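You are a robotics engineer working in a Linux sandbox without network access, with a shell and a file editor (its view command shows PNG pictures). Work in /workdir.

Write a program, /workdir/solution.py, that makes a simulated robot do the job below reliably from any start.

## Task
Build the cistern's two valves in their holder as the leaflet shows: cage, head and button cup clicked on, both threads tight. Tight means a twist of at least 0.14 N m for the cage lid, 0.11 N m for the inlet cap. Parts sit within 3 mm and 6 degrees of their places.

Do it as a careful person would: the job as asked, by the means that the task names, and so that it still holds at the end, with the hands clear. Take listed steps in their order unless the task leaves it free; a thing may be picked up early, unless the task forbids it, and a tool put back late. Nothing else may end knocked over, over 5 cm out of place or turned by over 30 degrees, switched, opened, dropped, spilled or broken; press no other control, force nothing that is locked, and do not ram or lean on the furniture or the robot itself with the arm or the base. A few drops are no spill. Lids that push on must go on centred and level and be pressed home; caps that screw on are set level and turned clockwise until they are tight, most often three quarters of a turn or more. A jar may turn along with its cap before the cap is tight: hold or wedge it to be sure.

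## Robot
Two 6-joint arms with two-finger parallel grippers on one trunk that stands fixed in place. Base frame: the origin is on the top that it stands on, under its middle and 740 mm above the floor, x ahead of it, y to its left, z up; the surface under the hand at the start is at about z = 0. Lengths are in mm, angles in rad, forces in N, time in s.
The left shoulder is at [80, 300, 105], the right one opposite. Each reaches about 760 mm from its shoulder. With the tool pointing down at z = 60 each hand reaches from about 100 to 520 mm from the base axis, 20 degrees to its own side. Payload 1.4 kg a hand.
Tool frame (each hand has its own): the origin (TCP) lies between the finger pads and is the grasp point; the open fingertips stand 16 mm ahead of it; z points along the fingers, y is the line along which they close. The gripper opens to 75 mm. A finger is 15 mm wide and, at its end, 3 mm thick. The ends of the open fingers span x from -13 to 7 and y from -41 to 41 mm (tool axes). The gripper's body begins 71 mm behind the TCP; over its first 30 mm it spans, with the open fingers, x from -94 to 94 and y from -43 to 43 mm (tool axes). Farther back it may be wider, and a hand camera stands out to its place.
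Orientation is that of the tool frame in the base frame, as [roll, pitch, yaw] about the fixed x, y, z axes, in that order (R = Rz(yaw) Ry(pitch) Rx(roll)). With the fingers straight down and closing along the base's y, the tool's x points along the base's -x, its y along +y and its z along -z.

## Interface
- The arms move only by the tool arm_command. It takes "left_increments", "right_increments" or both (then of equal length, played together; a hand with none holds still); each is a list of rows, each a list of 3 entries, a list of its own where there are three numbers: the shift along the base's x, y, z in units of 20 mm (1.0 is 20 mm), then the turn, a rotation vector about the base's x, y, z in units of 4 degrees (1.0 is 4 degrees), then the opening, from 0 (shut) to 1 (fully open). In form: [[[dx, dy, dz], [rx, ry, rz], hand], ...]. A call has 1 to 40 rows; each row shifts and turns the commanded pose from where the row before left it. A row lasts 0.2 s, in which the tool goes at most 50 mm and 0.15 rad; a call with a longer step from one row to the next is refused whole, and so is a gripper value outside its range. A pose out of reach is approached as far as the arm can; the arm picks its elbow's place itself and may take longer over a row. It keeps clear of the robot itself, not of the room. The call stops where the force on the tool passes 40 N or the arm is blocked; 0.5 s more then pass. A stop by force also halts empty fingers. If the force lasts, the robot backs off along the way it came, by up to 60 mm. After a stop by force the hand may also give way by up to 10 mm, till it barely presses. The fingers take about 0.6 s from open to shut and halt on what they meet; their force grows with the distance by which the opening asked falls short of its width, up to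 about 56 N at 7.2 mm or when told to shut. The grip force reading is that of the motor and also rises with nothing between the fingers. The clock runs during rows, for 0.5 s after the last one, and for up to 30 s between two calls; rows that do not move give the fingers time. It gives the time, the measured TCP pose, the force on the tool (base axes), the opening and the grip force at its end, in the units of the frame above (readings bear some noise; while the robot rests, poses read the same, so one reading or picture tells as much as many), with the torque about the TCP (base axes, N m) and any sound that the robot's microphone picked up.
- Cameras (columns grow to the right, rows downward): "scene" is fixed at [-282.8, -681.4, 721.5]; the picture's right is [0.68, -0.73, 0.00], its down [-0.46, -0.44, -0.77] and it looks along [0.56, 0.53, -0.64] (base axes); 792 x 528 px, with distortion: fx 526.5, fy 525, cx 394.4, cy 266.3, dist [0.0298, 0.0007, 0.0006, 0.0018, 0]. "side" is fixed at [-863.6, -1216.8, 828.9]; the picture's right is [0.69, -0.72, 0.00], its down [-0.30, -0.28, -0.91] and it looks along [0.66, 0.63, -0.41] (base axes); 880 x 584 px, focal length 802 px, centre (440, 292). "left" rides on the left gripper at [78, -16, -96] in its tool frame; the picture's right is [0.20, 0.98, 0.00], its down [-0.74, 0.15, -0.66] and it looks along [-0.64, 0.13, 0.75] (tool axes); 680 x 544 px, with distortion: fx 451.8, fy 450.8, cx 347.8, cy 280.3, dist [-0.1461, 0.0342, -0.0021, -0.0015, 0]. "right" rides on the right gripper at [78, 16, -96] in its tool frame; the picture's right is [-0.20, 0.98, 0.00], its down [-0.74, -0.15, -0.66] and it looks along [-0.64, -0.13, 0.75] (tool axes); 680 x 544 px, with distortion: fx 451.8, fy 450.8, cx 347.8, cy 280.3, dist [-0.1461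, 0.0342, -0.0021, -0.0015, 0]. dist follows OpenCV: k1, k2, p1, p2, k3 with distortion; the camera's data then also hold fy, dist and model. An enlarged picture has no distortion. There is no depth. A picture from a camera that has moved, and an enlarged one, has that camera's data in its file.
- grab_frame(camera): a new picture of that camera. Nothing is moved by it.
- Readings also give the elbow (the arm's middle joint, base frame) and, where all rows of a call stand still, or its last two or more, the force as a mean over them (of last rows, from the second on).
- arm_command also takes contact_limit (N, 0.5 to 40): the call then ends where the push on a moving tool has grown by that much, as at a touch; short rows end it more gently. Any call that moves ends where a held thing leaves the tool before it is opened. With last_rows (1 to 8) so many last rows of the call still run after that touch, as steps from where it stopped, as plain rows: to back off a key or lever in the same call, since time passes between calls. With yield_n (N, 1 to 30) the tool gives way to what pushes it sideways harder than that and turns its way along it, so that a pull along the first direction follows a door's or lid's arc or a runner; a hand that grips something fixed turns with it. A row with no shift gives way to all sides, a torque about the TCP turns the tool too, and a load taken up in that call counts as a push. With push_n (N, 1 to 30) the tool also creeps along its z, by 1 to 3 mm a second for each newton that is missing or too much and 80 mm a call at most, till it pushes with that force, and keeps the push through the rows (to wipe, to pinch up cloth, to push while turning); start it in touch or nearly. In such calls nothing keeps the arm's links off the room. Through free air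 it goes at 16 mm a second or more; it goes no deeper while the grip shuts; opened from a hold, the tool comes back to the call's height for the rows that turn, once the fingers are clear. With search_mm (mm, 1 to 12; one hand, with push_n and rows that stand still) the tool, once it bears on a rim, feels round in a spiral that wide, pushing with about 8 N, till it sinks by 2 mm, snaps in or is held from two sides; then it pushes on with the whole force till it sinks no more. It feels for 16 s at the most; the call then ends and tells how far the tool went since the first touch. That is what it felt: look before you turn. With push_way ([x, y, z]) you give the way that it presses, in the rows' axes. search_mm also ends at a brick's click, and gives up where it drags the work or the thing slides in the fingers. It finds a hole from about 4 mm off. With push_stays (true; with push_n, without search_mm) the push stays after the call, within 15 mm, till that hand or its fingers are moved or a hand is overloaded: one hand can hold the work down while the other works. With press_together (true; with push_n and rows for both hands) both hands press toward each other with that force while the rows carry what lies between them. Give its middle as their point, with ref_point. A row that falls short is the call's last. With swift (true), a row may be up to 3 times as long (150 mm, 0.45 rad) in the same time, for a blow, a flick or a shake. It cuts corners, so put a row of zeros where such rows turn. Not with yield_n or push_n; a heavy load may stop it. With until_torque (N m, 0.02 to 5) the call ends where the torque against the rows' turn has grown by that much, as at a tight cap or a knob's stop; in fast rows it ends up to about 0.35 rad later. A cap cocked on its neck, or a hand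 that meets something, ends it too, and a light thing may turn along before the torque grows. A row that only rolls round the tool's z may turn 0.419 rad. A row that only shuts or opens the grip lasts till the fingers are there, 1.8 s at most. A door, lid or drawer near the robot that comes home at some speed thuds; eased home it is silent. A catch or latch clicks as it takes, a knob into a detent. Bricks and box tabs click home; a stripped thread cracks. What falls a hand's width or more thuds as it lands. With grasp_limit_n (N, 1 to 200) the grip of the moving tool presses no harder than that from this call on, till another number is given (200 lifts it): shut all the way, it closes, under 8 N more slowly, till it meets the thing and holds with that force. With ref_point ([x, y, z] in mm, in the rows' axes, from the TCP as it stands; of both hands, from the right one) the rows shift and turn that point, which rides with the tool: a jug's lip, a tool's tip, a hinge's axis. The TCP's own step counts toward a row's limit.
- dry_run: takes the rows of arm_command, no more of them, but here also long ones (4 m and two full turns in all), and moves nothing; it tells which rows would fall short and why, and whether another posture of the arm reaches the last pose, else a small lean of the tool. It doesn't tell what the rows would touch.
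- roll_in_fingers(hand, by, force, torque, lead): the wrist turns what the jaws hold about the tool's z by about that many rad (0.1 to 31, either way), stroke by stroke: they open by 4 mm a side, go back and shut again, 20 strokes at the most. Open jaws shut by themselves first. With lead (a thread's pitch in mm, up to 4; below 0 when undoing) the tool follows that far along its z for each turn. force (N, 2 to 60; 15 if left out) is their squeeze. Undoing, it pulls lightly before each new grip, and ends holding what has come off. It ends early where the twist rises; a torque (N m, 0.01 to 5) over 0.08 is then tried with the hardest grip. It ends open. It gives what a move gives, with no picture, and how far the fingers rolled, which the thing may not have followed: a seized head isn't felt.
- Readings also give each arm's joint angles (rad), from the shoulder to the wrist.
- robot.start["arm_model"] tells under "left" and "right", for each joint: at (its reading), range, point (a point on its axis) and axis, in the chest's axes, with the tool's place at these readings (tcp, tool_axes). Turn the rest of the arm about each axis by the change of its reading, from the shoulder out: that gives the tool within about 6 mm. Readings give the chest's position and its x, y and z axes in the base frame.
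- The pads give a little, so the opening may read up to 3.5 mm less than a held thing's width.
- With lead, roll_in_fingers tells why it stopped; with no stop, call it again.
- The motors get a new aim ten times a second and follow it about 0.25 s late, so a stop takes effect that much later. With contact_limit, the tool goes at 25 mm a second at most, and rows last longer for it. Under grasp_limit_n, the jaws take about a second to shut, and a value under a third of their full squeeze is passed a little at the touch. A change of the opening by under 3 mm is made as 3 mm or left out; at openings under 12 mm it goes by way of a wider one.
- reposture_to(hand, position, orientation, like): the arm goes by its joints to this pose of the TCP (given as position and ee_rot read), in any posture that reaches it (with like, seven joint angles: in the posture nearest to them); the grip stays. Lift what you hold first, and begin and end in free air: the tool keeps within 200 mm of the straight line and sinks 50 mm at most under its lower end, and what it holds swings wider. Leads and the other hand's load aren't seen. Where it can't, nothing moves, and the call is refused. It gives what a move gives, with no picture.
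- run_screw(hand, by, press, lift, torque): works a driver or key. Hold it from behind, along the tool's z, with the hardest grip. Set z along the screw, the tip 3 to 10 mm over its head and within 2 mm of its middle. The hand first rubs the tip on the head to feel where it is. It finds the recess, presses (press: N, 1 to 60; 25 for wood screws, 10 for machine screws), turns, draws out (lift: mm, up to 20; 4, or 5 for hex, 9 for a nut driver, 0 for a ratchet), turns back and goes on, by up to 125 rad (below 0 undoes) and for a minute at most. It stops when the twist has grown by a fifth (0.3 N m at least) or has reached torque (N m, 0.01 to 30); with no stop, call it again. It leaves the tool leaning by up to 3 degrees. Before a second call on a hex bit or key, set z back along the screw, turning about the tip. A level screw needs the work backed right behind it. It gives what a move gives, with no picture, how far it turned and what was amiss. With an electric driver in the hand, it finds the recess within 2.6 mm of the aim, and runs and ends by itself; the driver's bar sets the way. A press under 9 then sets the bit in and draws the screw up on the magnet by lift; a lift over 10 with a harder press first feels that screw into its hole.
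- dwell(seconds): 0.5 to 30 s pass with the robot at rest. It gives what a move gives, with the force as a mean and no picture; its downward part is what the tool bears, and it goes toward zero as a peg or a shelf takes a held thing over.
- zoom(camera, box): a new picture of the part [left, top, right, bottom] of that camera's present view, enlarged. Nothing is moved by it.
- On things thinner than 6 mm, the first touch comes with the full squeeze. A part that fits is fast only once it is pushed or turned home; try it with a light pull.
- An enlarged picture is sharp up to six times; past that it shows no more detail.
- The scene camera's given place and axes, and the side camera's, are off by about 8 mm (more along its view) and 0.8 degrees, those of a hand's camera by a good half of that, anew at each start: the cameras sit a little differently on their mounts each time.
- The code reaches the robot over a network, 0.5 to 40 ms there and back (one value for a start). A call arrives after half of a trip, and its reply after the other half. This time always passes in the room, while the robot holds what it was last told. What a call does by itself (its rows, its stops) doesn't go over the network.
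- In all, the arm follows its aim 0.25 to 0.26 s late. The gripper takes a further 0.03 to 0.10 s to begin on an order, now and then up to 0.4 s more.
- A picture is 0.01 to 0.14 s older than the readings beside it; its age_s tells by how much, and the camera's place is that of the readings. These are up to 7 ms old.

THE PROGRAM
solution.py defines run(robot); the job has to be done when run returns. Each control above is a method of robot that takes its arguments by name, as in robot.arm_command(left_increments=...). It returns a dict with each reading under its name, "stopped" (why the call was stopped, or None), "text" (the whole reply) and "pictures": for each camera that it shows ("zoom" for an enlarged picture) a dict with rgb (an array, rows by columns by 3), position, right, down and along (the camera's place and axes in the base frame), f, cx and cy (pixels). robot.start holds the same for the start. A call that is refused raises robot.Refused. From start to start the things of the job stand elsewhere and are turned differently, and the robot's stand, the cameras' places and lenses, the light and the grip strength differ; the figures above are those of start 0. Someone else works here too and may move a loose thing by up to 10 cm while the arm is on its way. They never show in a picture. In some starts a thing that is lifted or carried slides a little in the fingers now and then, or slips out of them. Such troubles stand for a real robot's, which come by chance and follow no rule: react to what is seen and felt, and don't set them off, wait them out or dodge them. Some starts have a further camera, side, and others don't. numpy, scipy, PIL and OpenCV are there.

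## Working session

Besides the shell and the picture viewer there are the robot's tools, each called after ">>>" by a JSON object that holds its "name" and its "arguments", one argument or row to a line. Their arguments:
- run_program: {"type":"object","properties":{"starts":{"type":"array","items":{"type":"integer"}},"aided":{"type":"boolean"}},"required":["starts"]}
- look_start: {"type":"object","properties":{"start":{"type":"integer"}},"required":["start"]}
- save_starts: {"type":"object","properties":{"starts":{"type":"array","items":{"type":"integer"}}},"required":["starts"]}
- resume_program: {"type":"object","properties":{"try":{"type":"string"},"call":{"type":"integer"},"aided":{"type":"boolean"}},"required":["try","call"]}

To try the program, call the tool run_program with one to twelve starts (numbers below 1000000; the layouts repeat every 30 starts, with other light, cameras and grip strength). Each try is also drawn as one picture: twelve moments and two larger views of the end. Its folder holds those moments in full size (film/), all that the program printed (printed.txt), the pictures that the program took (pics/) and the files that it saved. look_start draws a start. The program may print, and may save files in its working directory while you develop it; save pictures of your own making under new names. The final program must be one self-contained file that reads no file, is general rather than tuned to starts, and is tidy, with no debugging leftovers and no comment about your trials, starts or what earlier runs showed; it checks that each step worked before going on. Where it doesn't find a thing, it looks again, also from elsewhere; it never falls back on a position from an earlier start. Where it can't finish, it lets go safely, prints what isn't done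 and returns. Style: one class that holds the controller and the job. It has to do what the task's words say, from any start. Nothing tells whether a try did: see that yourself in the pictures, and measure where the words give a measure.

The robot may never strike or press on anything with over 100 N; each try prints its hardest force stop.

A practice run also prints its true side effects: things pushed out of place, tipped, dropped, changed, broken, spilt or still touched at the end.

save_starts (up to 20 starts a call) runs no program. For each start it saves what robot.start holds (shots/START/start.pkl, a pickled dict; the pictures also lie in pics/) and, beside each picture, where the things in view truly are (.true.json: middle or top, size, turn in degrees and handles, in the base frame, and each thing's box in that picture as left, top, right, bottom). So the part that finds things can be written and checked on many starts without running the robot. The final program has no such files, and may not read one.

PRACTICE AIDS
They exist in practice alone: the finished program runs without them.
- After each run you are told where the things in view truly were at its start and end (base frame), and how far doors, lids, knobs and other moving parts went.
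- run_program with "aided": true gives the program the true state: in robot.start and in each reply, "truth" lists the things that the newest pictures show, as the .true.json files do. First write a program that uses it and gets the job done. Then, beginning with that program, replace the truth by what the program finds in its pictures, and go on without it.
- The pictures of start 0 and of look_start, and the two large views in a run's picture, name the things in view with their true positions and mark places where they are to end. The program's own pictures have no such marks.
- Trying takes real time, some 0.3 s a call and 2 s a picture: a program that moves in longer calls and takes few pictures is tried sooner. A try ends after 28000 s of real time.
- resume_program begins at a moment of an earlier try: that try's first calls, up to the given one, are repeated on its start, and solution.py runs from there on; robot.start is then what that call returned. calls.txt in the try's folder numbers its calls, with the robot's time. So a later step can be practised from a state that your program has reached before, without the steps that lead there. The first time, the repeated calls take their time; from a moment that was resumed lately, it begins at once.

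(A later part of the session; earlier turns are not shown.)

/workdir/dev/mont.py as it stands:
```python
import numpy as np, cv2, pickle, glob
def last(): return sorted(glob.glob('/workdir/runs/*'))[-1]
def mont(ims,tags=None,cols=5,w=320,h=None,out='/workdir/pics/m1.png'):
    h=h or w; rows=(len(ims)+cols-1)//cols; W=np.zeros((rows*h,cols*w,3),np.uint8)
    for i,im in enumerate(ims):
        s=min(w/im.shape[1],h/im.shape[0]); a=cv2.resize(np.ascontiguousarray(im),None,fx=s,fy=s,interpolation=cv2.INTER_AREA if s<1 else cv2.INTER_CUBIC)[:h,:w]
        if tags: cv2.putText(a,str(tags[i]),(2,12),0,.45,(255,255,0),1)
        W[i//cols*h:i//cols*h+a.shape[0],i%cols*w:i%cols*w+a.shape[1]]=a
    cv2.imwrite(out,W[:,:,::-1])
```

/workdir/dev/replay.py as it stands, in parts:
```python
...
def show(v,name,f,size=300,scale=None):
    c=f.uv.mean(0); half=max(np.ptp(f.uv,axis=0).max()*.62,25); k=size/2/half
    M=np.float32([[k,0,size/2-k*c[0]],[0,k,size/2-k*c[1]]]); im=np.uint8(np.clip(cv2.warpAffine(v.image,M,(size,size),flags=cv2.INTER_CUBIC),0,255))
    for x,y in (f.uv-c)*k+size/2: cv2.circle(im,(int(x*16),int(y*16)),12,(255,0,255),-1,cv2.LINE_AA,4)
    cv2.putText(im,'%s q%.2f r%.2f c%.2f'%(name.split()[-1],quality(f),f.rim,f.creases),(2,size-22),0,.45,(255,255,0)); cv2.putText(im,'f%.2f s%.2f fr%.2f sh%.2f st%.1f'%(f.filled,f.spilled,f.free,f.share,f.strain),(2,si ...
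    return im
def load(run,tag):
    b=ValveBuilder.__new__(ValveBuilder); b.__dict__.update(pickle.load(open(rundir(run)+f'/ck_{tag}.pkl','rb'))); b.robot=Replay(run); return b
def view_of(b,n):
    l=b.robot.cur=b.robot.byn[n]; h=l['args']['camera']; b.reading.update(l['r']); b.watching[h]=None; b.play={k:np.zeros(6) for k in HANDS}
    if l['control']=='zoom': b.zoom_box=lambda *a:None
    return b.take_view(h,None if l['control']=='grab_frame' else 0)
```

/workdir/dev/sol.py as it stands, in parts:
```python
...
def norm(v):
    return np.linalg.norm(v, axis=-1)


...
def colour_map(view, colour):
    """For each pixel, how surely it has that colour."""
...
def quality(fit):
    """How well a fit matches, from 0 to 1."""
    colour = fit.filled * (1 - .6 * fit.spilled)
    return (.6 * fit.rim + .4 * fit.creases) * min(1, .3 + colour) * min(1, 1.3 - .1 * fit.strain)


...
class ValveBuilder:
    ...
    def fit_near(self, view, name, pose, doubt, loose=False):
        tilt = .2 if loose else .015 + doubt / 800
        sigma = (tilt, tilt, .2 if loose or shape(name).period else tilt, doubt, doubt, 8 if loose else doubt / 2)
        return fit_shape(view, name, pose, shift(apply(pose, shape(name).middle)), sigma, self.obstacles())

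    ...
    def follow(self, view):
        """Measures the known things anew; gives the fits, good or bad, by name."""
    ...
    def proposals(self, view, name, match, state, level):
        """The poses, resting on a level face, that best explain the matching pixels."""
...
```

```bash
cd /workdir; cat src/5_see.py
```

```text
    # ------------------------------------------------------------ seeing

    def take_view(self, hand, around=None):
        """A new picture of that hand's camera, placed by the arm's present calibration. With 'around', it is the
        enlarged surroundings of that point as a watching hand sees them."""
        if around is None:
            picture = self.call('grab_frame', camera=hand)['pictures'][hand]
        else:
            picture = self.call('zoom', camera=hand, box=self.zoom_box(hand, around))['pictures']['zoom']
        view = make_view(picture, self.table[hand])
        self.table[hand] = view.table
        view.shot = self.watching[hand] or SimpleNamespace(hand=hand, q=joints(hand, view.pose @ self.stated_mount[hand]),
                                                           play=self.play[hand], index=None)
        mask = finger_mask(view, self.mount[hand], self.width(hand))
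        (x0, y0), (x1, y1) = project(view, apply(self.mount[hand], [(6, -30, -56), (6, 30, -56)]))
        rows, columns = np.ogrid[:mask.shape[0], :mask.shape[1]]
        mask[rows > y0 + (columns - x0) * (y1 - y0) / (x1 - x0)] = 1
        view.fingers = cv2.dilate(mask, np.ones((int(view.f / 50),) * 2, np.uint8)) > 0
        other = other_hand(hand)
        middles, table, frames = self.spheres(other, self.posture(other), self.width(other))
        view.arm = np.c_[apply(self.tool(other) @ inverse(frames[-1]), middles), table[:, 3]]
        self.place_view(view)
        return view

    def zoom_box(self, hand, point):
        lens = self.robot.start['pictures'][hand]
        x, y, z = apply(self.mount[hand] @ inverse(self.tool(hand)), point)
        squared = (x * x + y * y) / (z * z)
        scale = lens['f'] / z * (1 + lens['dist'][0] * squared + lens['dist'][1] * squared ** 2)
        size = np.array(lens['rgb'].shape[1::-1])
        half = size / 2 * np.clip(.28 * lens['f'] / z, 1 / 6, .9)
        middle = np.clip(np.array([x, y]) * scale + (lens['cx'], lens['cy']), half, size - half)
        return [int(edge) for edge in np.r_[middle - half, middle + half]]

    def place_view(self, view):
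        shot = view.shot
        view.tool = changed(true_pose(shot.hand, shot.q, self.errors[shot.hand]), shot.play)
        view.pose = view.tool @ inverse(self.mount[shot.hand])

    def add_thing(self, name, pose, sigma):
        """Notes a thing at a new place; sigma tells how far it may be from there (base axes, about its middle)."""
        thing = SimpleNamespace(name=name, pose=pose, prior=pose, sigma=np.array(sigma, float), index=len(self.things),
                                hits=0, misses=0, quality=0)
        self.things.append(thing)
        return thing

    def note(self, view, thing, relative, offset, spread):
        """Keeps a measurement of a thing's pose in the camera's frame; offset and spread are about its middle."""
        if view.shot.index is None:
            view.shot.index = len(self.shots)
            self.shots.append(view.shot)
        self.sightings.append((view.shot.index, thing.index, relative @ shift(shape(thing.name).middle), offset,
                               np.linalg.inv(np.linalg.cholesky(spread))))

    def add_sighting(self, view, thing, fit):
        model = shape(thing.name)
        carry = adjoint(shift(model.middle))
        spread = np.linalg.inv(carry.T @ fit.information @ carry * .5 + np.diag([1e-2] * 3 + [1e-6] * 3))
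        floor = np.diag([(.15 / max(model.radius, model.height / 2)) ** 2] * 3 + [.15 ** 2] * 3)
        sight = inverse(fit.relative)[:3, 3] - model.middle
        floor[3:, 3:] += np.outer(sight, sight) * (.15 / model.radius) ** 2
        self.note(view, thing, fit.relative, spread @ carry.T @ fit.pull * .5, spread + floor)
        thing.hits, thing.misses, thing.quality = thing.hits + 1, 0, max(thing.quality, quality(fit))

    def adjust(self, view):
        """Brings the arms' errors and the things' poses into best agreement with all sightings so far."""
        shot, thing, seen, offset, whiten = (np.array(column) for column in zip(*self.sightings))
        side = np.array([HANDS.index(s.hand) for s in self.shots])
        q, count, size = np.array([s.q for s in self.shots]), len(shot), len(ARM_ERRORS)
        middles = shift([shape(t.name).middle for t in self.things])
        period = np.array([shape(t.name).period for t in self.things])[thing]
        mounts = inverse(np.array([self.mount[hand] for hand in HANDS]))[side[shot]]
        sigma = np.r_[ARM_ERRORS, ARM_ERRORS, np.ravel([t.sigma for t in self.things]), np.tile(PLAY, len(q))]

        def spread_over(values, columns, total):
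            return sparse.bsr_matrix((values, columns, np.arange(count + 1)), shape=(6 * count, total * values.shape[2]))

        for _ in range(4):
            tools = np.zeros((size + 1, len(q), 4, 4))
            for i, hand in enumerate(HANDS):
                varied = self.errors[hand] + np.r_[np.zeros((1, size)), np.diag(ARM_ERRORS) * .01]
                tools[:, side == i] = true_pose(hand, q[side == i], varied[:, None])
            by_error = np.moveaxis(change(tools[:1], tools[1:]), 0, -1) / (ARM_ERRORS * .01)
            play = np.array([s.play for s in self.shots])
            poses = np.array([t.pose for t in self.things]) @ middles
            tool = changed(tools[0], play)[shot]
            back = inverse(tool @ mounts @ seen)
            d = back @ poses[thing]
            spin = wrap(np.arctan2(d[:, 1, 0], d[:, 0, 0]), period + 1e-9)
            residual = (whiten @ (np.c_[-d[:, 1, 2], d[:, 0, 2], spin, d[:, :3, 3]] - offset)[..., None])[..., 0]
            weight = 1 / np.sqrt(1 + (residual ** 2).sum(1) / 20)
            by_thing, by_tool = (whiten * weight[:, None, None] @ adjoint(back @ shift(p[:, :3, 3]))
                                 for p in (poses[thing], tool))
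            jacobian = sparse.hstack([spread_over(-by_tool @ by_error[shot], side[shot], 2),
                                      spread_over(by_thing, thing, len(self.things)),
                                      spread_over(-by_tool, shot, len(q))]).tocsr() @ sparse.diags(sigma)
            moved = change(np.array([t.prior for t in self.things]) @ middles, poses)
            state = np.r_[self.errors['left'], self.errors['right'], moved.ravel(), play.ravel()] / sigma
            step = sigma * spsolve((jacobian.T @ jacobian + sparse.identity(len(sigma))).tocsc(),
                                   -jacobian.T @ (residual * weight[:, None]).ravel() - state)
            for i, hand in enumerate(HANDS):
                self.errors[hand] = self.errors[hand] + step[i * size:(i + 1) * size]
            step = step[2 * size:].reshape(-1, 6)
            for t, pose in zip(self.things, changed(poses, step[:len(poses)]) @ inverse(middles)):
                t.pose = pose
            for s, e in zip(self.shots, step[len(poses):]):
                s.play = s.play + e
            if norm(step[:, 3:]).max() < .6:
                break
        self.play[view.shot.hand] = view.shot.play
        self.place_view(view)

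    def obstacles(self):
        """The things that can hide others."""
        things = list(self.known.values())
        if self.held:
            things.append(SimpleNamespace(name=self.held.name, pose=self.tool(self.held.hand) @ self.held.grip))
        if self.leaflet:
            things.append(SimpleNamespace(name='leaflet', pose=self.known['holder'].pose @ self.leaflet.place
                                          @ turn('y', LEAFLET_LEAN)))
        return things

    def doubt(self, view):
        """How far off, in mm, a known thing may appear in that picture."""
        if view.shot.index is not None:
            return 4
        return 5 + 30 / (1 + sum(s.hand == view.shot.hand for s in self.shots)) ** 1.5

    def fit_near(self, view, name, pose, doubt, loose=False):
        tilt = .2 if loose else .015 + doubt / 800
        sigma = (tilt, tilt, .2 if loose or shape(name).period else tilt, doubt, doubt, 8 if loose else doubt / 2)
        return fit_shape(view, name, pose, shift(apply(pose, shape(name).middle)), sigma, self.obstacles())

    def track(self, view, thing):
        """Fits a known thing where it is expected."""
        name, pose, model, doubt = thing.name, thing.pose, shape(thing.name), self.doubt(view)
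        points = apply(inverse(view.pose) @ pose, model.edges[::9, :3])
        within = (abs(project(view, points) - view.centre) < view.centre).all(1)
        if not (within & (points[:, 2] > 60) & (points[:, 2] < 1.3 * view.f)).any():
            return None
        if doubt > 6:
            steps = np.mgrid[-doubt:doubt + .1:2, -doubt:doubt + .1:2].reshape(2, -1).T
            poses = shift(steps @ view.pose[:3, :2].T) @ pose
            score = rank_poses(view, name, poses, np.where(view.fingers, np.nan, colour_map(view, model.colour)))
            pose = poses[(score - .003 * norm(steps)).argmax()]
        return self.fit_near(view, name, pose, doubt)

    def follow(self, view):
        """Measures the known things anew; gives the fits, good or bad, by name."""
        fits, waiting = {}, list(self.known.values())
        for needed in (FOUND, TRACKED)[self.doubt(view) < 6:]:
            count = len(self.sightings)
            for thing in waiting:
                fits[thing.name] = fit = self.track(view, thing)
                if fit and quality(fit) >= needed:
                    self.add_sighting(view, thing, fit)
            waiting = [thing for thing in waiting if fits[thing.name] and quality(fits[thing.name]) < needed]
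            if len(self.sightings) > count:
                self.adjust(view)
        return {name: fit for name, fit in fits.items() if fit}

    def forget(self, name):
        """A thing is no longer where it was; the place is still kept off until it is found again."""
        self.last_seen[name] = self.known.pop(name)

    def missing(self):
        return [name for name in ('holder', *BLOCKS, *PARTS)
                if name not in self.known and not (self.held and self.held.name == name)]

    def observe(self, hand):
        """Takes a picture, measures the known things in it anew and searches it for the missing ones."""
        view = self.take_view(hand)
        view.fits = self.follow(view)
        for name, fit in view.fits.items():
            if fit.share > .7 and quality(fit) < .35 and name not in ('holder', *self.built):
                self.known[name].misses += 1 + (fit.filled < .15)
                if self.known[name].misses > 1:
                    self.forget(name)
        if not self.held:
            for group in (['holder'], BLOCKS, PARTS):
                self.search(view, [name for name in self.missing() if name in group])
        return view

    def proposals(self, view, name, match, state, level):
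        """The poses, resting on a level face, that best explain the matching pixels."""
        model, rest = shape(name), shift(0, 0, level) @ rests(name)[state]
        big = model.colour == 'wood' or state == 'lying' and model.height > 60
        pixels = np.mgrid[0:match.shape[1]:8 if big else 4, 0:match.shape[0]:8 if big else 4].reshape(2, -1).T
        size = int(min(model.radius, 12 if big else 30) * 2.5)
        pixels = pixels[cv2.blur(np.nan_to_num(match), (size, size))[pixels[:, 1], pixels[:, 0]] > (.4 if big else .1)]
        rays = np.c_[(pixels - view.centre) / view.f, np.ones(len(pixels))] @ view.pose[:3, :3].T
        depth = (apply(rest, model.middle)[2] - view.pose[2, 3]) / np.minimum(rays[:, 2], -1e-6)
        spots = (view.pose[:3, 3] + rays * depth[:, None])[(depth > 80) & (depth < 600)] * (1, 1, 0)
        spots = spots[self.on_table(spots)]
        cells = np.rint(spots / (12 if name == 'holder' else 5 if big else 2))
        spots = spots[np.unique(cells @ (1e4, 1, 0), return_index=True)[1]]
        angles = np.radians(np.arange(-70, 71, 5) if name == 'holder' else np.arange(0, 90, 10) if name in BLOCKS
                            else np.arange(0, 360, 7.5 if big else 20) if state == 'lying' else [0])
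        poses = (shift(spots[::len(spots) * len(angles) // 30000 + 1])[:, None] @ (turn('z', angles) @ rest)).reshape(-1, 4, 4)
        score = rank_poses(view, name, poses, match) if len(poses) else np.zeros(1)
        for _ in range(3):
            if score.max() < .3:
                break
            pose = poses[score.argmax()]
            middle = apply(pose, model.middle)
            score[(norm(apply(poses, model.middle) - middle) < model.radius) & (poses[:, :3, 2] @ pose[:3, 2] > 0)] = 0
            if big:
                x, y, angle = np.mgrid[-8:8.1:2, -8:8.1:2, -.08:.081:.02].reshape(3, -1)
                nearby = shift(middle) @ shift(x, y, 0) @ turn('z', angle) @ shift(-middle) @ pose
                pose = nearby[rank_poses(view, name, nearby, match).argmax()]
            yield pose

    def on_table(self, spots):
        """Which spots lie where the job's things can be."""
        ok = (spots[:, 0] > -20) & (spots[:, 0] < 900) & (abs(spots[:, 1]) < 850)
        if 'holder' in self.known:
            spots = apply(inverse(self.known['holder'].pose), spots)
            ok &= (abs(spots[:, 1]) < 620) & (spots[:, 0] > -480) & (spots[:, 0] < 300)
        if self.leaflet:
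            x, y, _ = apply(inverse(self.leaflet.place), spots).T
            ok &= (x < 5) | (abs(y) > LEAFLET_WIDTH / 2)
        return ok

    def search(self, view, names):
        """Looks for things whose place is not known and notes those that match well."""
        unknown = view.fingers.astype(np.uint8)
        for thing in self.known.values():
            points = apply(inverse(view.pose) @ thing.pose, shape(thing.name).edges[::5, :3])
            if points[:, 2].min() > 30 and (thing.name in PARTS or set(names) & set(BLOCKS)):
                cv2.fillConvexPoly(unknown, np.int32(cv2.convexHull(np.float32(project(view, points)))), 1)
        fits = []
        for name in names:
            match = colour_map(view, shape(name).colour) * (1 - unknown)
            if name != 'holder':            # floor, wall and furniture are broader than any part
                small = cv2.resize(np.uint8(match > .5), None, fx=.25, fy=.25, interpolation=cv2.INTER_NEAREST)
                broad = cv2.morphologyEx(small, cv2.MORPH_OPEN, np.ones((45, 45), np.uint8), borderValue=0)
                match *= 1 - cv2.resize(broad, match.shape[::-1], interpolation=cv2.INTER_NEAREST)
            if match.sum() < 150:
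                continue
            match = np.where(unknown, np.float32('nan'), match)
            for state in ('upright', 'lying')[:1 + (shape(name).height > 100)]:
                for pose in self.proposals(view, name, match, state, 0):
                    fit = self.fit_near(view, name, pose, self.doubt(view), state == 'lying')
                    if fit and name in PEGS:
                        turned = [self.fit_near(view, name, fit.pose @ turn('z', a), 5, state == 'lying')
                                  for a in np.radians([22, 45, 68])]
                        fit = max(filter(None, [fit, *turned]), key=lambda f: f.rim + f.creases)
                    if fit:
                        fit.state, fit.level = state, 0
                        fits.append(fit)
        taken = []
        for fit in sorted(fits, key=lambda f: -quality(f) - .001 * shape(f.name).height):
            hull = cv2.convexHull(np.float32(fit.uv))
            if quality(fit) * min(1, .5 + fit.share) < FOUND or fit.free < .25 or fit.name in self.known or any(
                    cv2.intersectConvexConvex(hull, other)[0] > .6 * cv2.contourArea(hull) for other in taken):
                continue
            taken.append(hull)
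            self.known[fit.name] = thing = self.add_thing(fit.name, fit.pose, LOOSE if fit.state == 'lying' else STANDING)
            self.last_seen.pop(fit.name, None)
            if fit.state != 'lying':
                rest = shift(0, 0, fit.level) @ rests(fit.name)[fit.state]
                spin = fit.pose @ inverse(rest)
                thing.prior = shift(apply(fit.pose, shape(fit.name).middle) * (1, 1, 0)) @ turn(
                    'z', np.arctan2(spin[1, 0], spin[0, 0])) @ rest
            self.add_sighting(view, thing, fit)
        if taken:
            self.adjust(view)

    def seen_bare(self, points):
        """For points on the table: has a picture of the survey shown the bare table there?"""
        bare = np.zeros(len(points), bool)
        for glimpse in self.glimpses:
            self.place_view(glimpse)
            near = apply(inverse(glimpse.pose), points)
            bare |= pixels_at(glimpse.bare, project(glimpse, near), False) & (near[:, 2] > 30) & (norm(near) < 650)
        return bare

    def find_leaflet(self):
        """Places the leaflet behind the holder by the outline that its foot leaves on the bare table."""
        cells = np.mgrid[40:340:4, -400:400:4, 0:1].reshape(3, -1).T
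        bare = self.seen_bare(apply(self.known['holder'].pose, cells)).reshape(75, 200)
        x, y, angle = np.mgrid[112:225:4, -108:109:6, -.21:.211:.03].reshape(3, -1)
        places, score = shift(x, y, 0) @ turn('z', angle), 0
        for inward, weight in ((-7, 1), (7, -2)):
            half = LEAFLET_WIDTH / 2 - inward
            foot = [(inward, y, 0) for y in np.linspace(-half, half, 22)]
            foot += [(x, side * half, 0) for x in (12, 22, 32, 42) for side in (-1, 1)]
            i, j = np.moveaxis(np.rint((apply(places, foot)[..., :2] - (40, -400)) / 4).astype(int), -1, 0)
            score = score + weight * bare[np.clip(i, 0, 74), j].mean(1)
        likely = places[score > score.max() - .05]
        if score.max() > .5 and np.ptp(likely[:, 0, 3]) < 17 and np.ptp(likely[:, 1, 3]) < 25:
            self.leaflet = SimpleNamespace(place=shift(likely[:, :3, 3].mean(0)) @ turn('z', likely[:, 1, 0].mean()))

    def grip_frame(self):
        """The frame at the pads that IN_HAND refers to, in the tool's frame."""
        frame, axis = shift(pad_point(self.held.name)), unit(self.held.grip[:3, 2] * (1, 0, 1))
        frame[:3, :3] = np.c_[np.cross((0, 1, 0), axis), (0, 1, 0), axis]
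        return frame

    def measure_held(self, watch=None):
        """Measures the held part in the fingers and against the things around it; the other hand's camera helps
        where it watches that point."""
        held, other = self.held, other_hand(self.held.hand)
        view = self.observe(held.hand)
        frame = view.tool @ self.grip_frame()

        def fit_from(moves):
            fits = [fit_shape(view, held.name, frame @ twist(move) @ inverse(frame) @ view.tool @ held.grip, frame,
                              IN_HAND, self.obstacles()) for move in moves]
            return max(filter(None, fits), key=quality, default=None)

        fit = fit_from([np.zeros(6)])
        if not fit or quality(fit) < FOUND:
            slid = fit_from([(0, a, 0, x, 0, z) for a in (-.2, 0, .2) for x in (-5, 0, 5) for z in (-10, -5, 0, 5, 10)])
            if slid and quality(slid) > max(TRACKED, quality(fit) + .1 if fit else 0):
                fit, held.grip = slid, inverse(view.tool) @ slid.pose
        thing = self.add_thing(held.name, view.tool @ held.grip, (1, 1, 1, 100, 100, 100))
        carry = adjoint(inverse(held.grip @ shift(shape(held.name).middle)) @ self.grip_frame())
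        self.note(view, thing, self.mount[held.hand] @ held.grip, np.zeros(6), carry * np.square(IN_HAND) @ carry.T)
        view.fits[held.name] = fit
        if fit and quality(fit) >= TRACKED:
            self.add_sighting(view, thing, fit)
        self.adjust(view)
        held.grip = inverse(view.tool) @ thing.pose
        if watch is not None and self.watching[other]:
            side = self.take_view(other, watch)
            side.fits = self.follow(side)
            side.fits[held.name] = fit = fit_shape(side, held.name, thing.pose, shift(thing.pose[:3, 3]),
                                                   (.04, .04, .08, 3, 3, 3), self.obstacles(), 4)
            if fit and quality(fit) >= TRACKED:
                self.add_sighting(side, thing, fit)
                self.adjust(side)
            self.play[held.hand] = view.shot.play
            self.place_view(view)
            held.grip = inverse(view.tool) @ thing.pose
        return thing

    # ------------------------------------------------------------ looking around

    def sample_viewpoints(self, hand):
        """Postures in which the camera looks down on the table, the camera's poses and the hand's lowest point."""
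        q = self.rng.uniform((-1.9, -1.2, .7, -1.4, -1.25, -1.92), (1.9, 1.2, 2.9, 1.4, 1.25, 1.92), (40000, 6))
        tools = forward(hand, q)
        cameras = tools @ inverse(self.mount[hand])
        corners = apply(tools, [(0, 0, 15), (95, 0, -96), (-100, -50, -70), (-100, 50, -70)])
        keep = (corners[..., 2].min(1) > 70) & (cameras[:, 2, 3] < 500) & (cameras[:, 2, 2] < -.25) & (cameras[:, 0, 3] > 30)
        return SimpleNamespace(q=q[keep], cameras=cameras[keep], low=corners[keep, :, 2].min(1))

    def take_post(self, hand, cost, keep_off=(), on_the_way=()):
        """Goes to the viewpoint of the lowest cost that has room and a free path."""
        q, room, tried = self.viewpoints[hand].q, self.room(hand, keep_off), 0
        order = np.argsort(cost)[:np.isfinite(cost).sum()]
        for first in range(0, len(order), 200):
            some = q[order[first:first + 200]]
            for goal in some[self.gap(hand, some, np.full(len(some), 4), room) > 22][:2]:
                try:
                    return self.travel(hand, goal, 4, on_the_way)
                except Setback:
                    tried += 1
                    if tried > 4:
                        raise
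        raise Setback('there is no free place to look from')

    def survey(self, needed, views, focus=None):
        """Looks over the table, first around the focus, until the needed things are found or all of it has been
        seen. Meanwhile the hands stay higher than any part that is still missing."""
        cells = np.mgrid[0:800:35, -840:841:35, 10:11].reshape(3, -1).T.astype(float)
        cells = cells[np.minimum(*(norm(cells - base) for base in ARM_BASE.values())) < 780]
        unseen = np.ones(len(cells)) if focus is None else .05 + 4 * np.exp(-(norm((cells - focus)[:, :2]) / 150) ** 2)
        for _ in range(views):
            missing = self.missing()
            if self.leaflet and not set(needed) & set(missing):
                return
            weight = unseen * self.on_table(cells)
            if 'holder' not in self.known:
                weight *= .2 + (abs(cells[:, 0] - 400) < 120)
            elif not self.leaflet:
                x, y, _ = apply(inverse(self.known['holder'].pose), cells).T
                weight += .3 * (abs(x - 150) < 60) * (abs(y) < 300)
            height = max(shape(name).height for name in ['holder', *missing]) + 2
            costs = {}
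            for hand in HANDS:
                pool = self.viewpoints[hand]
                some = self.rng.permutation(np.flatnonzero(pool.low > height + 22))[:1200]
                costs[hand] = np.full(len(pool.q), np.inf)
                costs[hand][some] = (-coverage(pool.cameras[some], cells[weight > 0]) @ weight[weight > 0]
                                     / (1 + travel_distance(pool.q[some], self.posture(hand)) / 2000))
            hand = min(HANDS, key=lambda h: np.sort(costs[h])[10] * (1 + self.rng.uniform(0, .3)))
            slab = [solid(shift(500, 0, 0), 370, 1000, 0, height)]
            above = self.gap(hand, self.posture(hand)[None], [self.width(hand)], pack(slab))[0] > 0
            self.take_post(hand, costs[hand], slab, slab * int(above))
            view = self.observe(hand)
            unseen *= 1 - .85 * coverage(view.pose[None], cells)[0] * ~hidden(view, cells, self.obstacles())
            if not self.leaflet:
                bare = cv2.blur(colour_map(view, 'table') * (abs(view.light) < .7), (5, 5)) > .7
                self.glimpses.append(SimpleNamespace(shot=view.shot, f=view.f, centre=view.centre, bare=bare & ~view.fingers))
                if 'holder' in self.known:
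                    self.find_leaflet()

    def stand_by(self, hand, keep_off):
        """Has the idle hand watch the holder from near its own foot, out of the other's way."""
        room = pack(keep_off)
        if self.watching[hand] and self.gap(hand, self.posture(hand)[None], [4], room)[0] > 25:
            return
        pool, holder = self.viewpoints[hand], self.known['holder'].pose
        stacks = apply(holder, [(0, y, z) for y in (FLUSH, INLET) for z in (45, 230)])
        points = apply(inverse(pool.cameras), stacks)
        u, v, far = points[..., 0] / points[..., 2], points[..., 1] / points[..., 2], norm(points).mean(1)
        cost = (np.maximum(abs(u) - .4, 0) + np.maximum(abs(v + .3) - .15, 0)).sum(1) * 20 + 100 * (points[..., 2] < 0).any(1)
        cost += ((pool.cameras[:, 2, 3] - 140) / far - .45) ** 2 * 10 + np.maximum(300 - far, 0) / 50
        cost += np.maximum(norm(pool.cameras[:, :2, 3] - ARM_BASE[hand][:2]) - 200, 0) / 100 + np.maximum(280 - pool.low, 0) / 60
        self.take_post(hand, cost, keep_off)
        self.send(hand, [self.aim[hand]] * 2)
        self.watching[hand] = self.observe(hand).shot
```

```bash
cd /workdir; cat src/6_plan.py src/7_act.py; cat dev/harness.py dev/build.py dev/e_survey.py dev/replay.py dev/mv.py
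```

```text
    # ------------------------------------------------------------ choosing holds

    def place_of(self, name):
        """Where the part belongs, by what it goes on."""
        step = STEPS[name]
        return self.known[step.on].pose @ shift(0, step.y, step.seat)

    def strain(self, hand, tools, opening, room, wanted=True):
        """How awkward each of the wanted tool poses is: infinite where it is out of reach or touches something."""
        q = true_joints(hand, tools, self.errors[hand])
        margin = joint_margin(q)
        cost, ok = np.full(margin.shape, np.inf), (margin > .06) & wanted
        if ok.any():
            gap = self.gap(hand, q[ok], np.broadcast_to(opening, ok.shape)[ok], room, weighted=True)
            cost[ok] = np.where(gap > .6, 4 * np.exp(-abs(gap) / 1.2) + 4 * np.exp(-margin[ok] / .15), np.inf)
        return cost

    def taking(self, hand, name, pose):
        """The cost of each hold on the part at that pose, and the opening to come with."""
        kinds, room = grasps(name), pack(self.scenery(name) + solids_of(name, pose))
        tools = pose @ kinds.tools
        wide, narrow = (np.minimum(kinds.width + extra, FULL_OPENING) for extra in (24, 13))
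        level = abs(tools[..., 2, 1]) < .55
        first = self.strain(hand, tools, wide, room, level)
        second = self.strain(hand, tools, narrow, room, level & (first > 1.2)) + .8
        return np.minimum(first, second) + 4 * tools[..., 2, 1] ** 2, np.where(first < second, wide, narrow)

    def placing(self, hand, name, rest, tools, width):
        """The cost of each hold for setting the part on its place or down at a rest, and how far above that the
        fingers must let go of it."""
        step, place = STEPS[name], self.place_of(name) if rest is None else rest
        rise, joint = (step.entry - step.seat, step.joint) if rest is None else (10, 'laid')
        room, tools = pack(self.scenery(name) + solids_of(name, place)), place @ tools
        above = self.strain(hand, shift(0, 0, rise + ABOVE) @ tools, width, room, abs(tools[..., 2, 1]) < .55)
        cost, drops = np.full(above.shape, np.inf), np.zeros(above.shape)
        for drop in {'laid': (0, 2.5), 'slid': (0, 3, *range(10, int(rise) - 25, 10))}.get(joint, (0,)):
            extra = .4 * (drop > 0) + drop / 40
            this = self.strain(hand, shift(0, 0, drop) @ tools, np.minimum(width + RELEASE, FULL_OPENING), room,
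                               np.isfinite(above) & (cost > extra + .5)) + extra
            drops[this < cost], cost = drop, np.minimum(cost, this)
        if joint == 'thread':
            cost += 2 - clockwise_room(np.isfinite(cost)) / 4
        return cost + above + 4 * tools[..., 2, 1] ** 2, drops

    def way_out(self, hand, tool, opening, room):
        """The cost of the best straight way between a tool pose and a clear one nearby, and that pose."""
        back, up = -tool[:3, 2], np.array([0, 0, 1])
        ways = unit(np.array([back, back + up, up, back * (1, 1, .2)]))
        tools = shift(ways[:, None] * np.array([[5], [11], [19], [29], [41], [55]])) @ tool
        cost = self.strain(hand, tools, opening, room).max(1) + (0, .1, .3, .3)
        gap = self.gap(hand, true_joints(hand, tools[:, -1], self.errors[hand]), np.full(4, opening), room)
        cost += np.maximum(14 - gap, 0) / 5
        return cost.min(), tools[cost.argmin(), -1]

    def free_rests(self, name):
        """Poses at clear spots of the table where the part can be put down to be taken anew."""
        thing, spots = self.known[name], np.mgrid[130:560:20, -520:521:20, 60:61].reshape(3, -1).T.astype(float)
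        spots = spots[self.on_table(spots)]
        room = pack(self.scenery(name))
        upright = name != 'inlet riser'
        states = ['upright'] * upright + ['lying'] * int(thing.pose[2, 2] < .7 and 'lying' in rests(name))
        found = []
        for state in states:
            poses = shift(spots * (1, 1, 0))[:, None] @ turn('z', SPINS[::3] if state == 'lying' else [0]) @ rests(name)[state]
            poses = poses.reshape(-1, 4, 4)
            balls = part_spheres(name)[::3]
            middles = apply(poses, balls[:, :3])
            middles[..., 2] = np.maximum(middles[..., 2], 12)
            gap = sphere_gaps(middles, balls[:, 3], room, 70, table=False).min(1)
            cost = np.where(gap > 22, (70 - gap) / 15, np.inf) + norm(poses[:, :2, 3] - (330, 0)) / 150
            for _ in range(8 if state == 'upright' else 14):
                if np.isfinite(cost.min()):
                    found.append(poses[cost.argmin()])
                    cost += 2 * np.exp(-(norm(poses[:, :3, 3] - found[-1][:3, 3]) / 110) ** 2) + 2 * (
                        state == 'lying') * (poses[:, :3, 2] @ found[-1][:3, 2] > .9)
        return found

    def plan(self, name, boldness):
        """The hand and hold to take a part with, and the rest to take it to if no hold serves both where it is and
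        where it belongs. Boldness mixes chance into the choice."""
        kinds, pose = grasps(name), self.known[name].pose
        first, openings = map(np.array, zip(*(self.taking(hand, name, pose) for hand in HANDS)))
        first += kinds.cost[:, None] + self.rng.uniform(0, boldness, first.shape)
        last = np.array([self.placing(hand, name, None, kinds.tools, kinds.width)[0] for hand in HANDS])
        turns = np.min([np.roll(last, k, -1) for k in range(0, len(SPINS), 6 if name in PEGS else 1)], 0)
        costs, stops = [first + turns], [None]
        if costs[0].min() > 5:
            stops += self.free_rests(name)
            there = [np.array([self.taking(hand, name, rest)[0].min(1) for hand in HANDS]) for rest in stops[1:]]
            onward = [(cost + kinds.cost + last.min(2)).min() for cost in there]
            for cost, direct in zip(there, onward):
                further = min((cost + kinds.cost + other).min() + beyond for other, beyond in zip(there, onward))
                costs.append(first + cost[..., None] + min(direct, further + 4) + 2.5)
        costs, best = np.array(costs), None
        room, lifted = pack(self.scenery()), pack(self.scenery(name))
        for index in np.argsort(costs, axis=None)[:120]:
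            stop, side, kind, spin = index = np.unravel_index(index, costs.shape)
            if not np.isfinite(costs[index]) or best and costs[index] > best.cost - .3:
                break
            hand, hold, opening = HANDS[side], kinds.tools[kind, spin], openings[side, kind, spin]
            cost, standoff = self.way_out(hand, pose @ hold, opening, room)
            cost += self.strain(hand, shift(0, 0, [12, 25, LIFT]) @ pose @ hold, kinds.width[kind, 0], lifted).max()
            if costs[index] + cost / 2 < (best.cost if best else np.inf):
                best = SimpleNamespace(cost=costs[index] + cost / 2, hand=hand, hold=hold, opening=opening,
                                       width=kinds.width[kind, 0], standoff=standoff, rest=stops[stop])
        if not best:
            raise Setback('no hand can take it')
        return best

    def plan_release(self, rest):
        """The held part's pose when it is let go, with its best spin, and the tool's way out from there."""
        held, name = self.held, self.held.name
        place = self.place_of(name) if rest is None else rest
        spins = SPINS[::6] if name in PEGS and rest is None else SPINS
        if rest is not None and rest[2, 2] < .7:
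            spins = spins + np.arctan2(held.grip[1, 0], held.grip[1, 1])
        tools = turn('z', spins) @ inverse(held.grip)
        costs, drops = self.placing(held.hand, name, rest, tools, np.array(held.width))
        costs += travel_distance(true_joints(held.hand, place @ tools, self.errors[held.hand]), self.posture(held.hand)) / 1500
        room, opening, best = pack(self.scenery() + solids_of(name, place)), min(held.width + RELEASE, FULL_OPENING), None
        for i in np.argsort(costs)[:min(6, np.isfinite(costs).sum())]:
            cost, _ = self.way_out(held.hand, shift(0, 0, drops[i]) @ place @ tools[i], opening, room)
            if costs[i] + cost / 2 < (best[0] if best else np.inf):
                best = costs[i] + cost / 2, place @ turn('z', spins[i]), drops[i]
        if not best:
            raise Setback('it cannot be set down with this hold')
        return best[1:]

    # ------------------------------------------------------------ handling

    def make_way(self, hand, tools):
        """Has the other hand stand by, clear of this one at those poses."""
        postures = true_joints(hand, np.array(tools), self.errors[hand])
        self.stand_by(other_hand(hand), [s for q in postures for s in self.arm_solids(hand, q)])

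    def pick(self, name, plan):
        hand, thing = plan.hand, self.known[name]
        planned = thing.pose
        place = (self.place_of(name) @ shift(0, 0, STEPS[name].entry - STEPS[name].seat) if plan.rest is None
                 else plan.rest)
        outward = np.arctan2(*(place[:2, 3] - ARM_BASE[hand][:2])[::-1])
        self.make_way(hand, [plan.standoff, planned @ plan.hold, shift(place[:3, 3] + (0, 0, 40)) @ leaning(outward, .7)])
        self.travel(hand, true_joints(hand, plan.standoff, self.errors[hand]), plan.opening)
        for within in (2.5, 1.):
            fit = self.observe(hand).fits.get(name)
            if self.known.get(name) is not thing or norm(change(planned, thing.pose)[3:]) > 12:
                raise Setback('it is no longer where it was')
            if within > 2 and fit and quality(fit) < TRACKED:
                self.forget(name)
                raise Setback('it does not look as expected')
            self.glide(hand, thing.pose @ plan.hold)
            self.settle(hand, thing.pose @ plan.hold, within)
        self.set_opening(hand, 0, grasp_limit_n=STEPS[name].force)
        if not -5 < self.width(hand) - plan.width < 3:
            self.let_go(hand, plan.opening)
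            self.forget(name)
            raise Setback('the fingers missed it')
        grip = inverse(self.tool(hand)) @ self.known.pop(name).pose
        middle = apply(grip, (0, 0, apply(inverse(grip), pad_point(name))[2]))
        level = twist([*np.cross(grip[:3, 2], unit(grip[:3, 2] * (1, 0, 1))), 0, 0, 0])
        self.held = SimpleNamespace(name=name, hand=hand, width=plan.width,
                                    grip=shift(middle * (1, 0, 1)) @ level @ shift(-middle) @ grip)
        self.glide(hand, shift(0, 0, LIFT) @ self.tool(hand))
        self.measure_held()

    def let_go(self, hand, opening):
        """Opens the fingers and draws the hand back."""
        self.set_opening(hand, opening)
        self.held = None
        cost, clear = self.way_out(hand, self.tool(hand), opening, self.room(hand))
        self.glide(hand, clear)

    def height_on(self, place):
        """How high the held part is above a place."""
        return apply(inverse(place) @ self.tool(self.held.hand) @ self.held.grip, (0, 0, 0))[2]

    def carry_to(self, pose, within=None, pace=.4):
        """Moves the held part in a straight line, and settles it there if a tolerance is given."""
        hand, tool = self.held.hand, pose @ inverse(self.held.grip)
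        self.glide(hand, tool, pace)
        if within:
            self.settle(hand, tool, within, self.held.grip[:3, 3])

    def put_down(self, rest):
        name, hand = self.held.name, self.held.hand
        place, drop = self.plan_release(rest)
        self.travel(hand, true_joints(hand, shift(0, 0, 10 + ABOVE) @ place @ inverse(self.held.grip), self.errors[hand]))
        self.measure_held()
        self.carry_to(shift(0, 0, 6 + drop) @ place, 1.5)
        self.carry_to(shift(0, 0, drop - 4) @ place, pace=.15)
        self.known[name] = self.add_thing(name, place, STANDING if place[2, 2] > .99 else LOOSE)
        self.let_go(hand, min(self.held.width + RELEASE + 6, FULL_OPENING))
        self.observe(hand)

    def line_up(self, spin, height, within):
        """Brings the held part over its place until the pictures show it there; gives the place."""
        name = self.held.name
        for _ in range(4):
            self.carry_to(self.place_of(name) @ spin @ shift(0, 0, height), within * .8)
            part = self.measure_held(apply(self.place_of(name), (0, 0, height + 5))).pose
            off = change(np.eye(4), inverse(self.place_of(name) @ spin) @ part)
            if norm(off[3:5]) < within and norm(off[:3 if name in PEGS else 2]) < .025:
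                break
        return self.place_of(name) @ spin

    def push(self, hand, tool, force, point, rows=2):
        """Bends the soft joints so that they press that point of the tool along the force."""
        goal = self.posture_for(hand, tool)
        moment = np.cross(tool[:3, :3] @ point, force) / 1000
        bend = joint_twists(hand, goal) @ np.r_[moment, np.array(force) / 1000] / STIFFNESS
        self.send(hand, [goal + self.lead[hand] + bend] * rows, .2)

    def insert(self):
        name, hand, step = self.held.name, self.held.hand, STEPS[self.held.name]
        rise = step.entry - step.seat
        place, drop = self.plan_release(None)
        spin = inverse(self.place_of(name)) @ place
        self.make_way(hand, [shift(0, 0, z) @ place @ inverse(self.held.grip) for z in (drop, rise + ABOVE)])
        self.travel(hand, true_joints(hand, shift(0, 0, rise + ABOVE) @ place @ inverse(self.held.grip), self.errors[hand]))
        self.measure_held(apply(place, (0, 0, rise + 10)))
        for attempt in range(5):
            place = self.line_up(spin, rise + 3, .8)
            if step.joint == 'peg':
                place = self.line_up(spin, PEG_LENGTH + 3, .6)
            entry = PEG_LENGTH if step.joint == 'peg' else rise
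            goal = max(entry - 10, drop)
            self.carry_to(place @ shift(0, 0, goal - 3), pace=.12)
            self.trace('entry', self.height_on(place), goal)
            if self.height_on(place) < max(entry - 4, goal + 2):
                break
        else:
            raise Setback('it does not go on')
        if goal > drop:
            self.carry_to(place @ shift(0, 0, drop - 4 * (drop == 0)), pace=.25)
        self.trace('down', self.height_on(place), drop)
        if step.joint in ('click', 'peg'):
            for force in (5, 10, 15, 20, 25):
                here = place @ shift(0, 0, self.height_on(place)) @ inverse(self.held.grip)
                self.push(hand, here, -force * place[:3, 2], self.held.grip[:3, 3])
                self.trace('press', force, self.height_on(place))
                if 'click' in self.reading['text']:
                    break
            self.push(hand, self.tool(hand), np.zeros(3), np.zeros(3))
        if step.joint != 'laid':
            self.measure_held(apply(place, (0, 0, self.height_on(place) + 15)))
            self.trace('seen', self.height_on(place))
        self.known[name] = self.add_thing(name, self.place_of(name) @ spin, BUILT_IN)
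        self.built.append(name)
        self.let_go(hand, min(self.held.width + RELEASE, FULL_OPENING))
        self.check(name, hand)

    def check(self, name, hand):
        self.observe(hand)
        other = other_hand(hand)
        side = self.take_view(other, apply(self.known[name].pose, shape(name).middle))
        side.fits = self.follow(side)
        self.trace('check', change(np.eye(4), inverse(self.place_of(name)) @ self.known[name].pose))

    # ------------------------------------------------------------ the job

    def leave_start(self):
        for hand in HANDS:
            self.observe(hand)
            x, y, z = self.tool(hand)[:3, 3]
            self.glide(hand, shift(x - 10, y, z + 35) @ leaning(0, .15), 1)
            self.glide(hand, shift(x - 40, y, z + 125) @ leaning(0, .6), 1)

    def build_in(self, name):
        for attempt in range(8):
            try:
                if name not in self.known:
                    self.survey([name], 30)
                plan = self.plan(name, .01 + attempt * .3)
                self.trace('plan', name, plan)
                self.pick(name, plan)
                if plan.rest is None:
                    return self.insert()
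                self.put_down(plan.rest)
            except Setback as setback:
                self.trace('SETBACK', name, setback)
                if self.held:
                    raise
        raise Setback(name)
import pickle, time, os, sys, traceback
np.set_printoptions(precision=2, suppress=True, linewidth=220)
def fmt(x):
    if isinstance(x,SimpleNamespace) and hasattr(x,'hold'):
        return 'cost %.1f %s h%.0f t%.0f open %.0f rest %s'%(x.cost,x.hand,(x.hold@shift(1,0,10))[2,3],np.degrees(np.arctan2(-x.hold[2,0],-x.hold[2,2])),x.opening,None if x.rest is None else (x.rest[:2,3].round(),x.rest[:3,2].round(1)))
    if isinstance(x,(float,np.floating)): return '%.2f'%x
    if isinstance(x,np.ndarray) and x.shape==(6,): return 'deg%s mm%s'%(np.degrees(x[:3]).round(1),x[3:].round(1))
    return str(x)
class Dev(ValveBuilder):
    def __init__(s,robot,state=None):
        s.n=0; s.log=[]; s.f=open('out.txt','w'); os.makedirs('v',exist_ok=True); s.t0=time.process_time(); s.pending=[]
        if state:
            s.__dict__.update(pickle.load(open(state,'rb'))); s.robot=SimpleNamespace(start={**robot.start,'pictures':s.pics0},**{k:getattr(robot,k) for k in('arm_command','grab_frame','zoom','dwell','dry_run')})
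        else: super().__init__(robot); s.pics0={h:robot.start['pictures'][h] for h in HANDS}
    def checkpoint(s,tag):
        s.flush(); pickle.dump({k:v for k,v in s.__dict__.items() if k not in('robot','f','log','t0','pending','reading')}|{'reading':{k:v for k,v in s.reading.items() if k!='pictures'}},open('ck_%s.pkl'%tag.replace(' ','_'),'wb')); s.trace('CHECKPOINT',tag)
        pickle.dump(s.log,open('log.pkl','wb'))
    def trace(s,*a): print('%d t%.0f c%.0f'%(s.n,s.reading['t'],time.process_time()-s.t0),*map(fmt,a),file=s.f,flush=True)
    def call(s,control,**k):
        if control=='arm_command': s.flush()
        r=super().call(control,**k); s.n+=1
        s.log.append(dict(n=s.n,control=control,args=k,aim={h:s.aim[h].copy() for h in HANDS},lead={h:s.lead[h].copy() for h in HANDS},where=[f.name for f in traceback.extract_stack()[-6:-1]],r={a:b for a,b in r.items() if a not in('pictures','truth')}))
        extra=[l for l in r['text'].split('\n') if not l.startswith(('t:','left_','right_','chest','right joints','left joints'))]
        if control=='arm_command' and extra: s.trace('TEXT',' | '.join(extra)[:300])
        return r
    def take_view(s,hand,around=None):
        v=super().take_view(hand,around); v.n=s.n; v.tag=hand[0]+('z' if around is not None else ''); s.pending.append(v); return v
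    def flush(s):
        for v in s.pending:
            im=np.uint8(np.clip(v.image,0,255)); txt=[]
            for n,f in getattr(v,'fits',{}).items():
                if not f: continue
                q=quality(f); col=(255,0,255) if q>=TRACKED else (255,255,0)
                for x,y in f.uv[::2]: cv2.circle(im,(int(x*16),int(y*16)),10,col,-1,cv2.LINE_AA,4)
                cv2.putText(im,'%s %.2f'%(n.split()[-1],q),tuple(np.int32(f.uv.mean(0))),0,.6,col,2); txt.append('%s %.2f'%(n,q))
            cv2.imwrite('v/%04d%s.jpg'%(v.n,v.tag),im[:,:,::-1],[1,85])
        s.pending=[]
    def measure_held(s,watch=None):
        g=s.held.grip; t=super().measure_held(watch); n=s.held.name
        qs=['%s %.2f'%(v.tag,quality(v.fits[n]) if v.fits.get(n) else -1) for v in s.pending[-2:]]
        s.trace('  held',qs,'dgrip',change(g,s.held.grip),'off',change(np.eye(4),inverse(s.place_of(n))@t.pose@turn('z',-wrap(np.arctan2(*(inverse(s.place_of(n))@t.pose)[[1,0],0]),100) )) if watch is not None else '','w',s.width(s.held.hand))
        return t
    def forget(s,name): s.trace('forget',name); super().forget(name)
    def report(s):
        s.trace('known','; '.join('%s %d %.2f %s'%(n.split()[-1],t.hits,t.quality,apply(t.pose,shape(n).middle).round().astype(int)) for n,t in s.known.items()),'MISSING',s.missing(),'leaflet',s.leaflet and (s.leaflet.place[:2,3],np.degrees(s.leaflet.place[1,0]).round()))
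def guarded(b,f):
    try: f()
    except Exception: b.trace(traceback.format_exc()); print(traceback.format_exc()[-300:])
    b.flush(); pickle.dump(b.log,open('log.pkl','wb'))
import glob,sys
src=''.join(open(f).read() for f in sorted(glob.glob('/workdir/src/[0-9]*.py')))
open('/workdir/dev/sol.py','w').write(src)
if len(sys.argv)>1: src+='\n\n'+open('/workdir/dev/harness.py').read()+'\n'+open(sys.argv[1]).read()
open('/workdir/solution.py','w').write(src)
def run(robot):
    b=Dev(robot)
    def job():
        b.leave_start(); b.survey(b.missing(),40); b.report(); b.checkpoint('survey')
    guarded(b,job)
import json, glob, pickle, re, time, sys, os
from sol import *
import sol
from mont import mont
np.set_printoptions(precision=2,suppress=True,linewidth=200)
def pic(f):
    p=json.load(open(f[:-3]+'json')); p['rgb']=cv2.imread(f)[:,:,::-1].copy(); return p
def rundir(run): return glob.glob(f'/workdir/runs/{run}*')[0]
class Replay:
    def __init__(s,run):
        s.dir=rundir(run); s.log=pickle.load(open(s.dir+'/log.pkl','rb'))
        s.start={**s.log[0]['r'],'pictures':{h:pic(f'{s.dir}/pics/000_{h}.png') for h in HANDS}}
        s.shots=[l for l in s.log if l['control'] in('grab_frame','zoom')]; s.byn={l['n']:l for l in s.log}
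        fs=sorted([f for f in glob.glob(s.dir+'/pics/*.png') if '/000_' not in f],key=lambda f:int(f.split('/')[-1].split('_')[0]))
        for l,f in zip(s.shots[::-1],fs[::-1]): l['file']=f
    def reply(s,l):
        k='zoom' if l['control']=='zoom' else l['args']['camera']
        return {**l['r'],'pictures':{k:pic(l['file'])}}
    def grab_frame(s,camera,box=None): return s.reply(s.cur)
    zoom=grab_frame
def show(v,name,f,size=300,scale=None):
    c=f.uv.mean(0); half=max(np.ptp(f.uv,axis=0).max()*.62,25); k=size/2/half
    M=np.float32([[k,0,size/2-k*c[0]],[0,k,size/2-k*c[1]]]); im=np.uint8(np.clip(cv2.warpAffine(v.image,M,(size,size),flags=cv2.INTER_CUBIC),0,255))
    for x,y in (f.uv-c)*k+size/2: cv2.circle(im,(int(x*16),int(y*16)),12,(255,0,255),-1,cv2.LINE_AA,4)
    cv2.putText(im,'%s q%.2f r%.2f c%.2f'%(name.split()[-1],quality(f),f.rim,f.creases),(2,size-22),0,.45,(255,255,0)); cv2.putText(im,'f%.2f s%.2f fr%.2f sh%.2f st%.1f'%(f.filled,f.spilled,f.free,f.share,f.strain),(2,size-6),0,.45,(255,255,0))
    return im
def load(run,tag):
    b=ValveBuilder.__new__(ValveBuilder); b.__dict__.update(pickle.load(open(rundir(run)+f'/ck_{tag}.pkl','rb'))); b.robot=Replay(run); return b
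def view_of(b,n):
    l=b.robot.cur=b.robot.byn[n]; h=l['args']['camera']; b.reading.update(l['r']); b.watching[h]=None; b.play={k:np.zeros(6) for k in HANDS}
    if l['control']=='zoom': b.zoom_box=lambda *a:None
    return b.take_view(h,None if l['control']=='grab_frame' else 0)
import sys; from mont import *
run=sys.argv[1]; run=glob.glob(f'/workdir/runs/{run}*')[0] if '/' not in run else run
a,b=(int(sys.argv[2]),int(sys.argv[3])) if len(sys.argv)>3 else (0,9999)
fs=[f for f in sorted(glob.glob(run+'/v/*.jpg')) if a<=int(f.split('/')[-1][:4])<=b]
if len(sys.argv)>4: fs=[f for f in fs if f.endswith(tuple(x+'.jpg' for x in sys.argv[4].split(',')))]
n=len(fs); cols=2 if n<=4 else 3 if n<=9 else 4 if n<=16 else 6 if n<=36 else 8; w=min(680,1640//cols)
mont([cv2.imread(f)[:480,:,::-1] for f in fs],[f.split('/')[-1][:-4] for f in fs],cols,w,w*480//680); print(n)
```

View /workdir/start0/pics/000_scene.png

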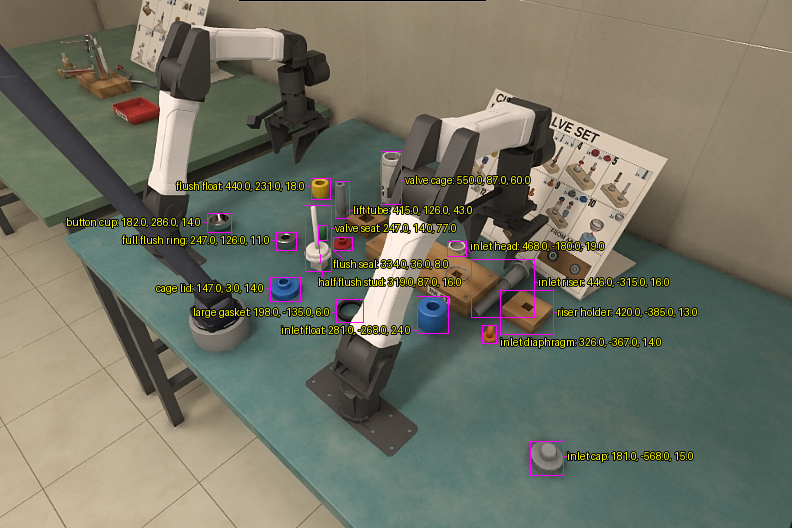

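```bash
cd /workdir; ls runs runs/010_start0 pics | head -80; cat runs/010_start0/out.txt | tail -5 | cut -c1-1200; cat dev/t10.py
```

```text
pics:
m1.png
m2.png

runs:
003_start1
004_start1
005_start1
006_start1
007_start1
008_start0
008_start2
008_start20
008_start21
008_start5
008_start6
009_start20
010_start0

runs/010_start0:
calls.txt
ck_survey.pkl
film
film.png
log.pkl
out.txt
pics
printed.txt
solution.py
v
87 t135 c15 known float 8 0.96 [440 221  18]; block 21 0.99 [ 404 -396   13]; riser 24 0.92 [ 433 -327   16]; head 26 0.85 [ 458 -191   19]; block 19 0.99 [416  35  13]; cage 8 0.83 [547  74  60]; tube 12 0.83 [413 117  43]; seal 15 0.93 [329  29   8]; stud 10 0.77 [315  80  15]; diaphragm 14 0.81 [ 311 -376   13]; holder 28 1.00 [ 380 -182   20]; float 21 0.95 [ 268 -275   24]; ring 16 0.90 [ 269 -137    7]; lid 6 0.87 [142   1  14]; ring 8 0.76 [245 121  11]; cup 3 0.66 [184 282  13]; seat 9 0.80 [242   9  77]; gasket 2 0.73 [ 188 -140    5]; gasket 15 0.70 [460 -56   5] MISSING ['inlet cap'] leaflet (array([177.33, -60.  ]), np.float64(-10.0))
87 t135 c15 CHECKPOINT survey
from replay import *
b=load('010_start0','survey'); ims=[]
for n in (20,26):
    v=view_of(b,n); name='inlet cap'; b.follow(v)
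    m=np.where(v.fingers,np.nan,colour_map(v,'grey'))
    for p in b.proposals(v,name,m,'upright',0):
        f=b.fit_near(v,name,p,6); ims.append(show(v,name,f,400))
    ims.append(np.uint8(np.nan_to_num(m)*255)[...,None].repeat(3,2))
for n in (14,34,38,45,47):
    v=view_of(b,n); fits=b.follow(v)
    for k in('large gasket','small gasket'):
        if k in fits: ims.append(show(v,k,fits[k],400))
mont(ims,None,4,400)
```

```bash
cd /workdir/dev; export OMP_NUM_THREADS=1; python build.py e_survey.py; cat > t10.py <<'E'
from replay import *
b=load('010_start0','survey'); ims=[]
for n in (20,26):
    v=view_of(b,n); name='inlet cap'; b.follow(v)
    m=np.where(v.fingers,np.nan,colour_map(v,'grey'))
    for p in b.proposals(v,name,m,'upright',0):
        f=b.fit_near(v,name,p,6)
        print(n,p[:3,3],f and quality(f))
        if f and norm(p[:2,3]-(170,-575))<40: ims.append(show(v,name,f,400))
    ims.append(np.uint8(np.nan_to_num(m)*255)[...,None].repeat(3,2))
for n in (14,34,38,45,47):
    v=view_of(b,n); fits=b.follow(v)
    for k in('large gasket','small gasket'):
        if k in fits: ims.append(show(v,k,fits[k],400))
mont(ims,None,4,400)
E
python t10.py
```

```text
20 [ 154.79 -575.61    0.  ] 0.3552298727058297
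20 [ 523.42 -433.82    0.  ] 0.19981394033618932
26 [ 158.83 -571.85    0.  ] 0.5732727919983172
26 [ 515.5  -426.37    0.  ] 0.20555803472279283
26 [ 353.24 -313.97    0.  ] None
```

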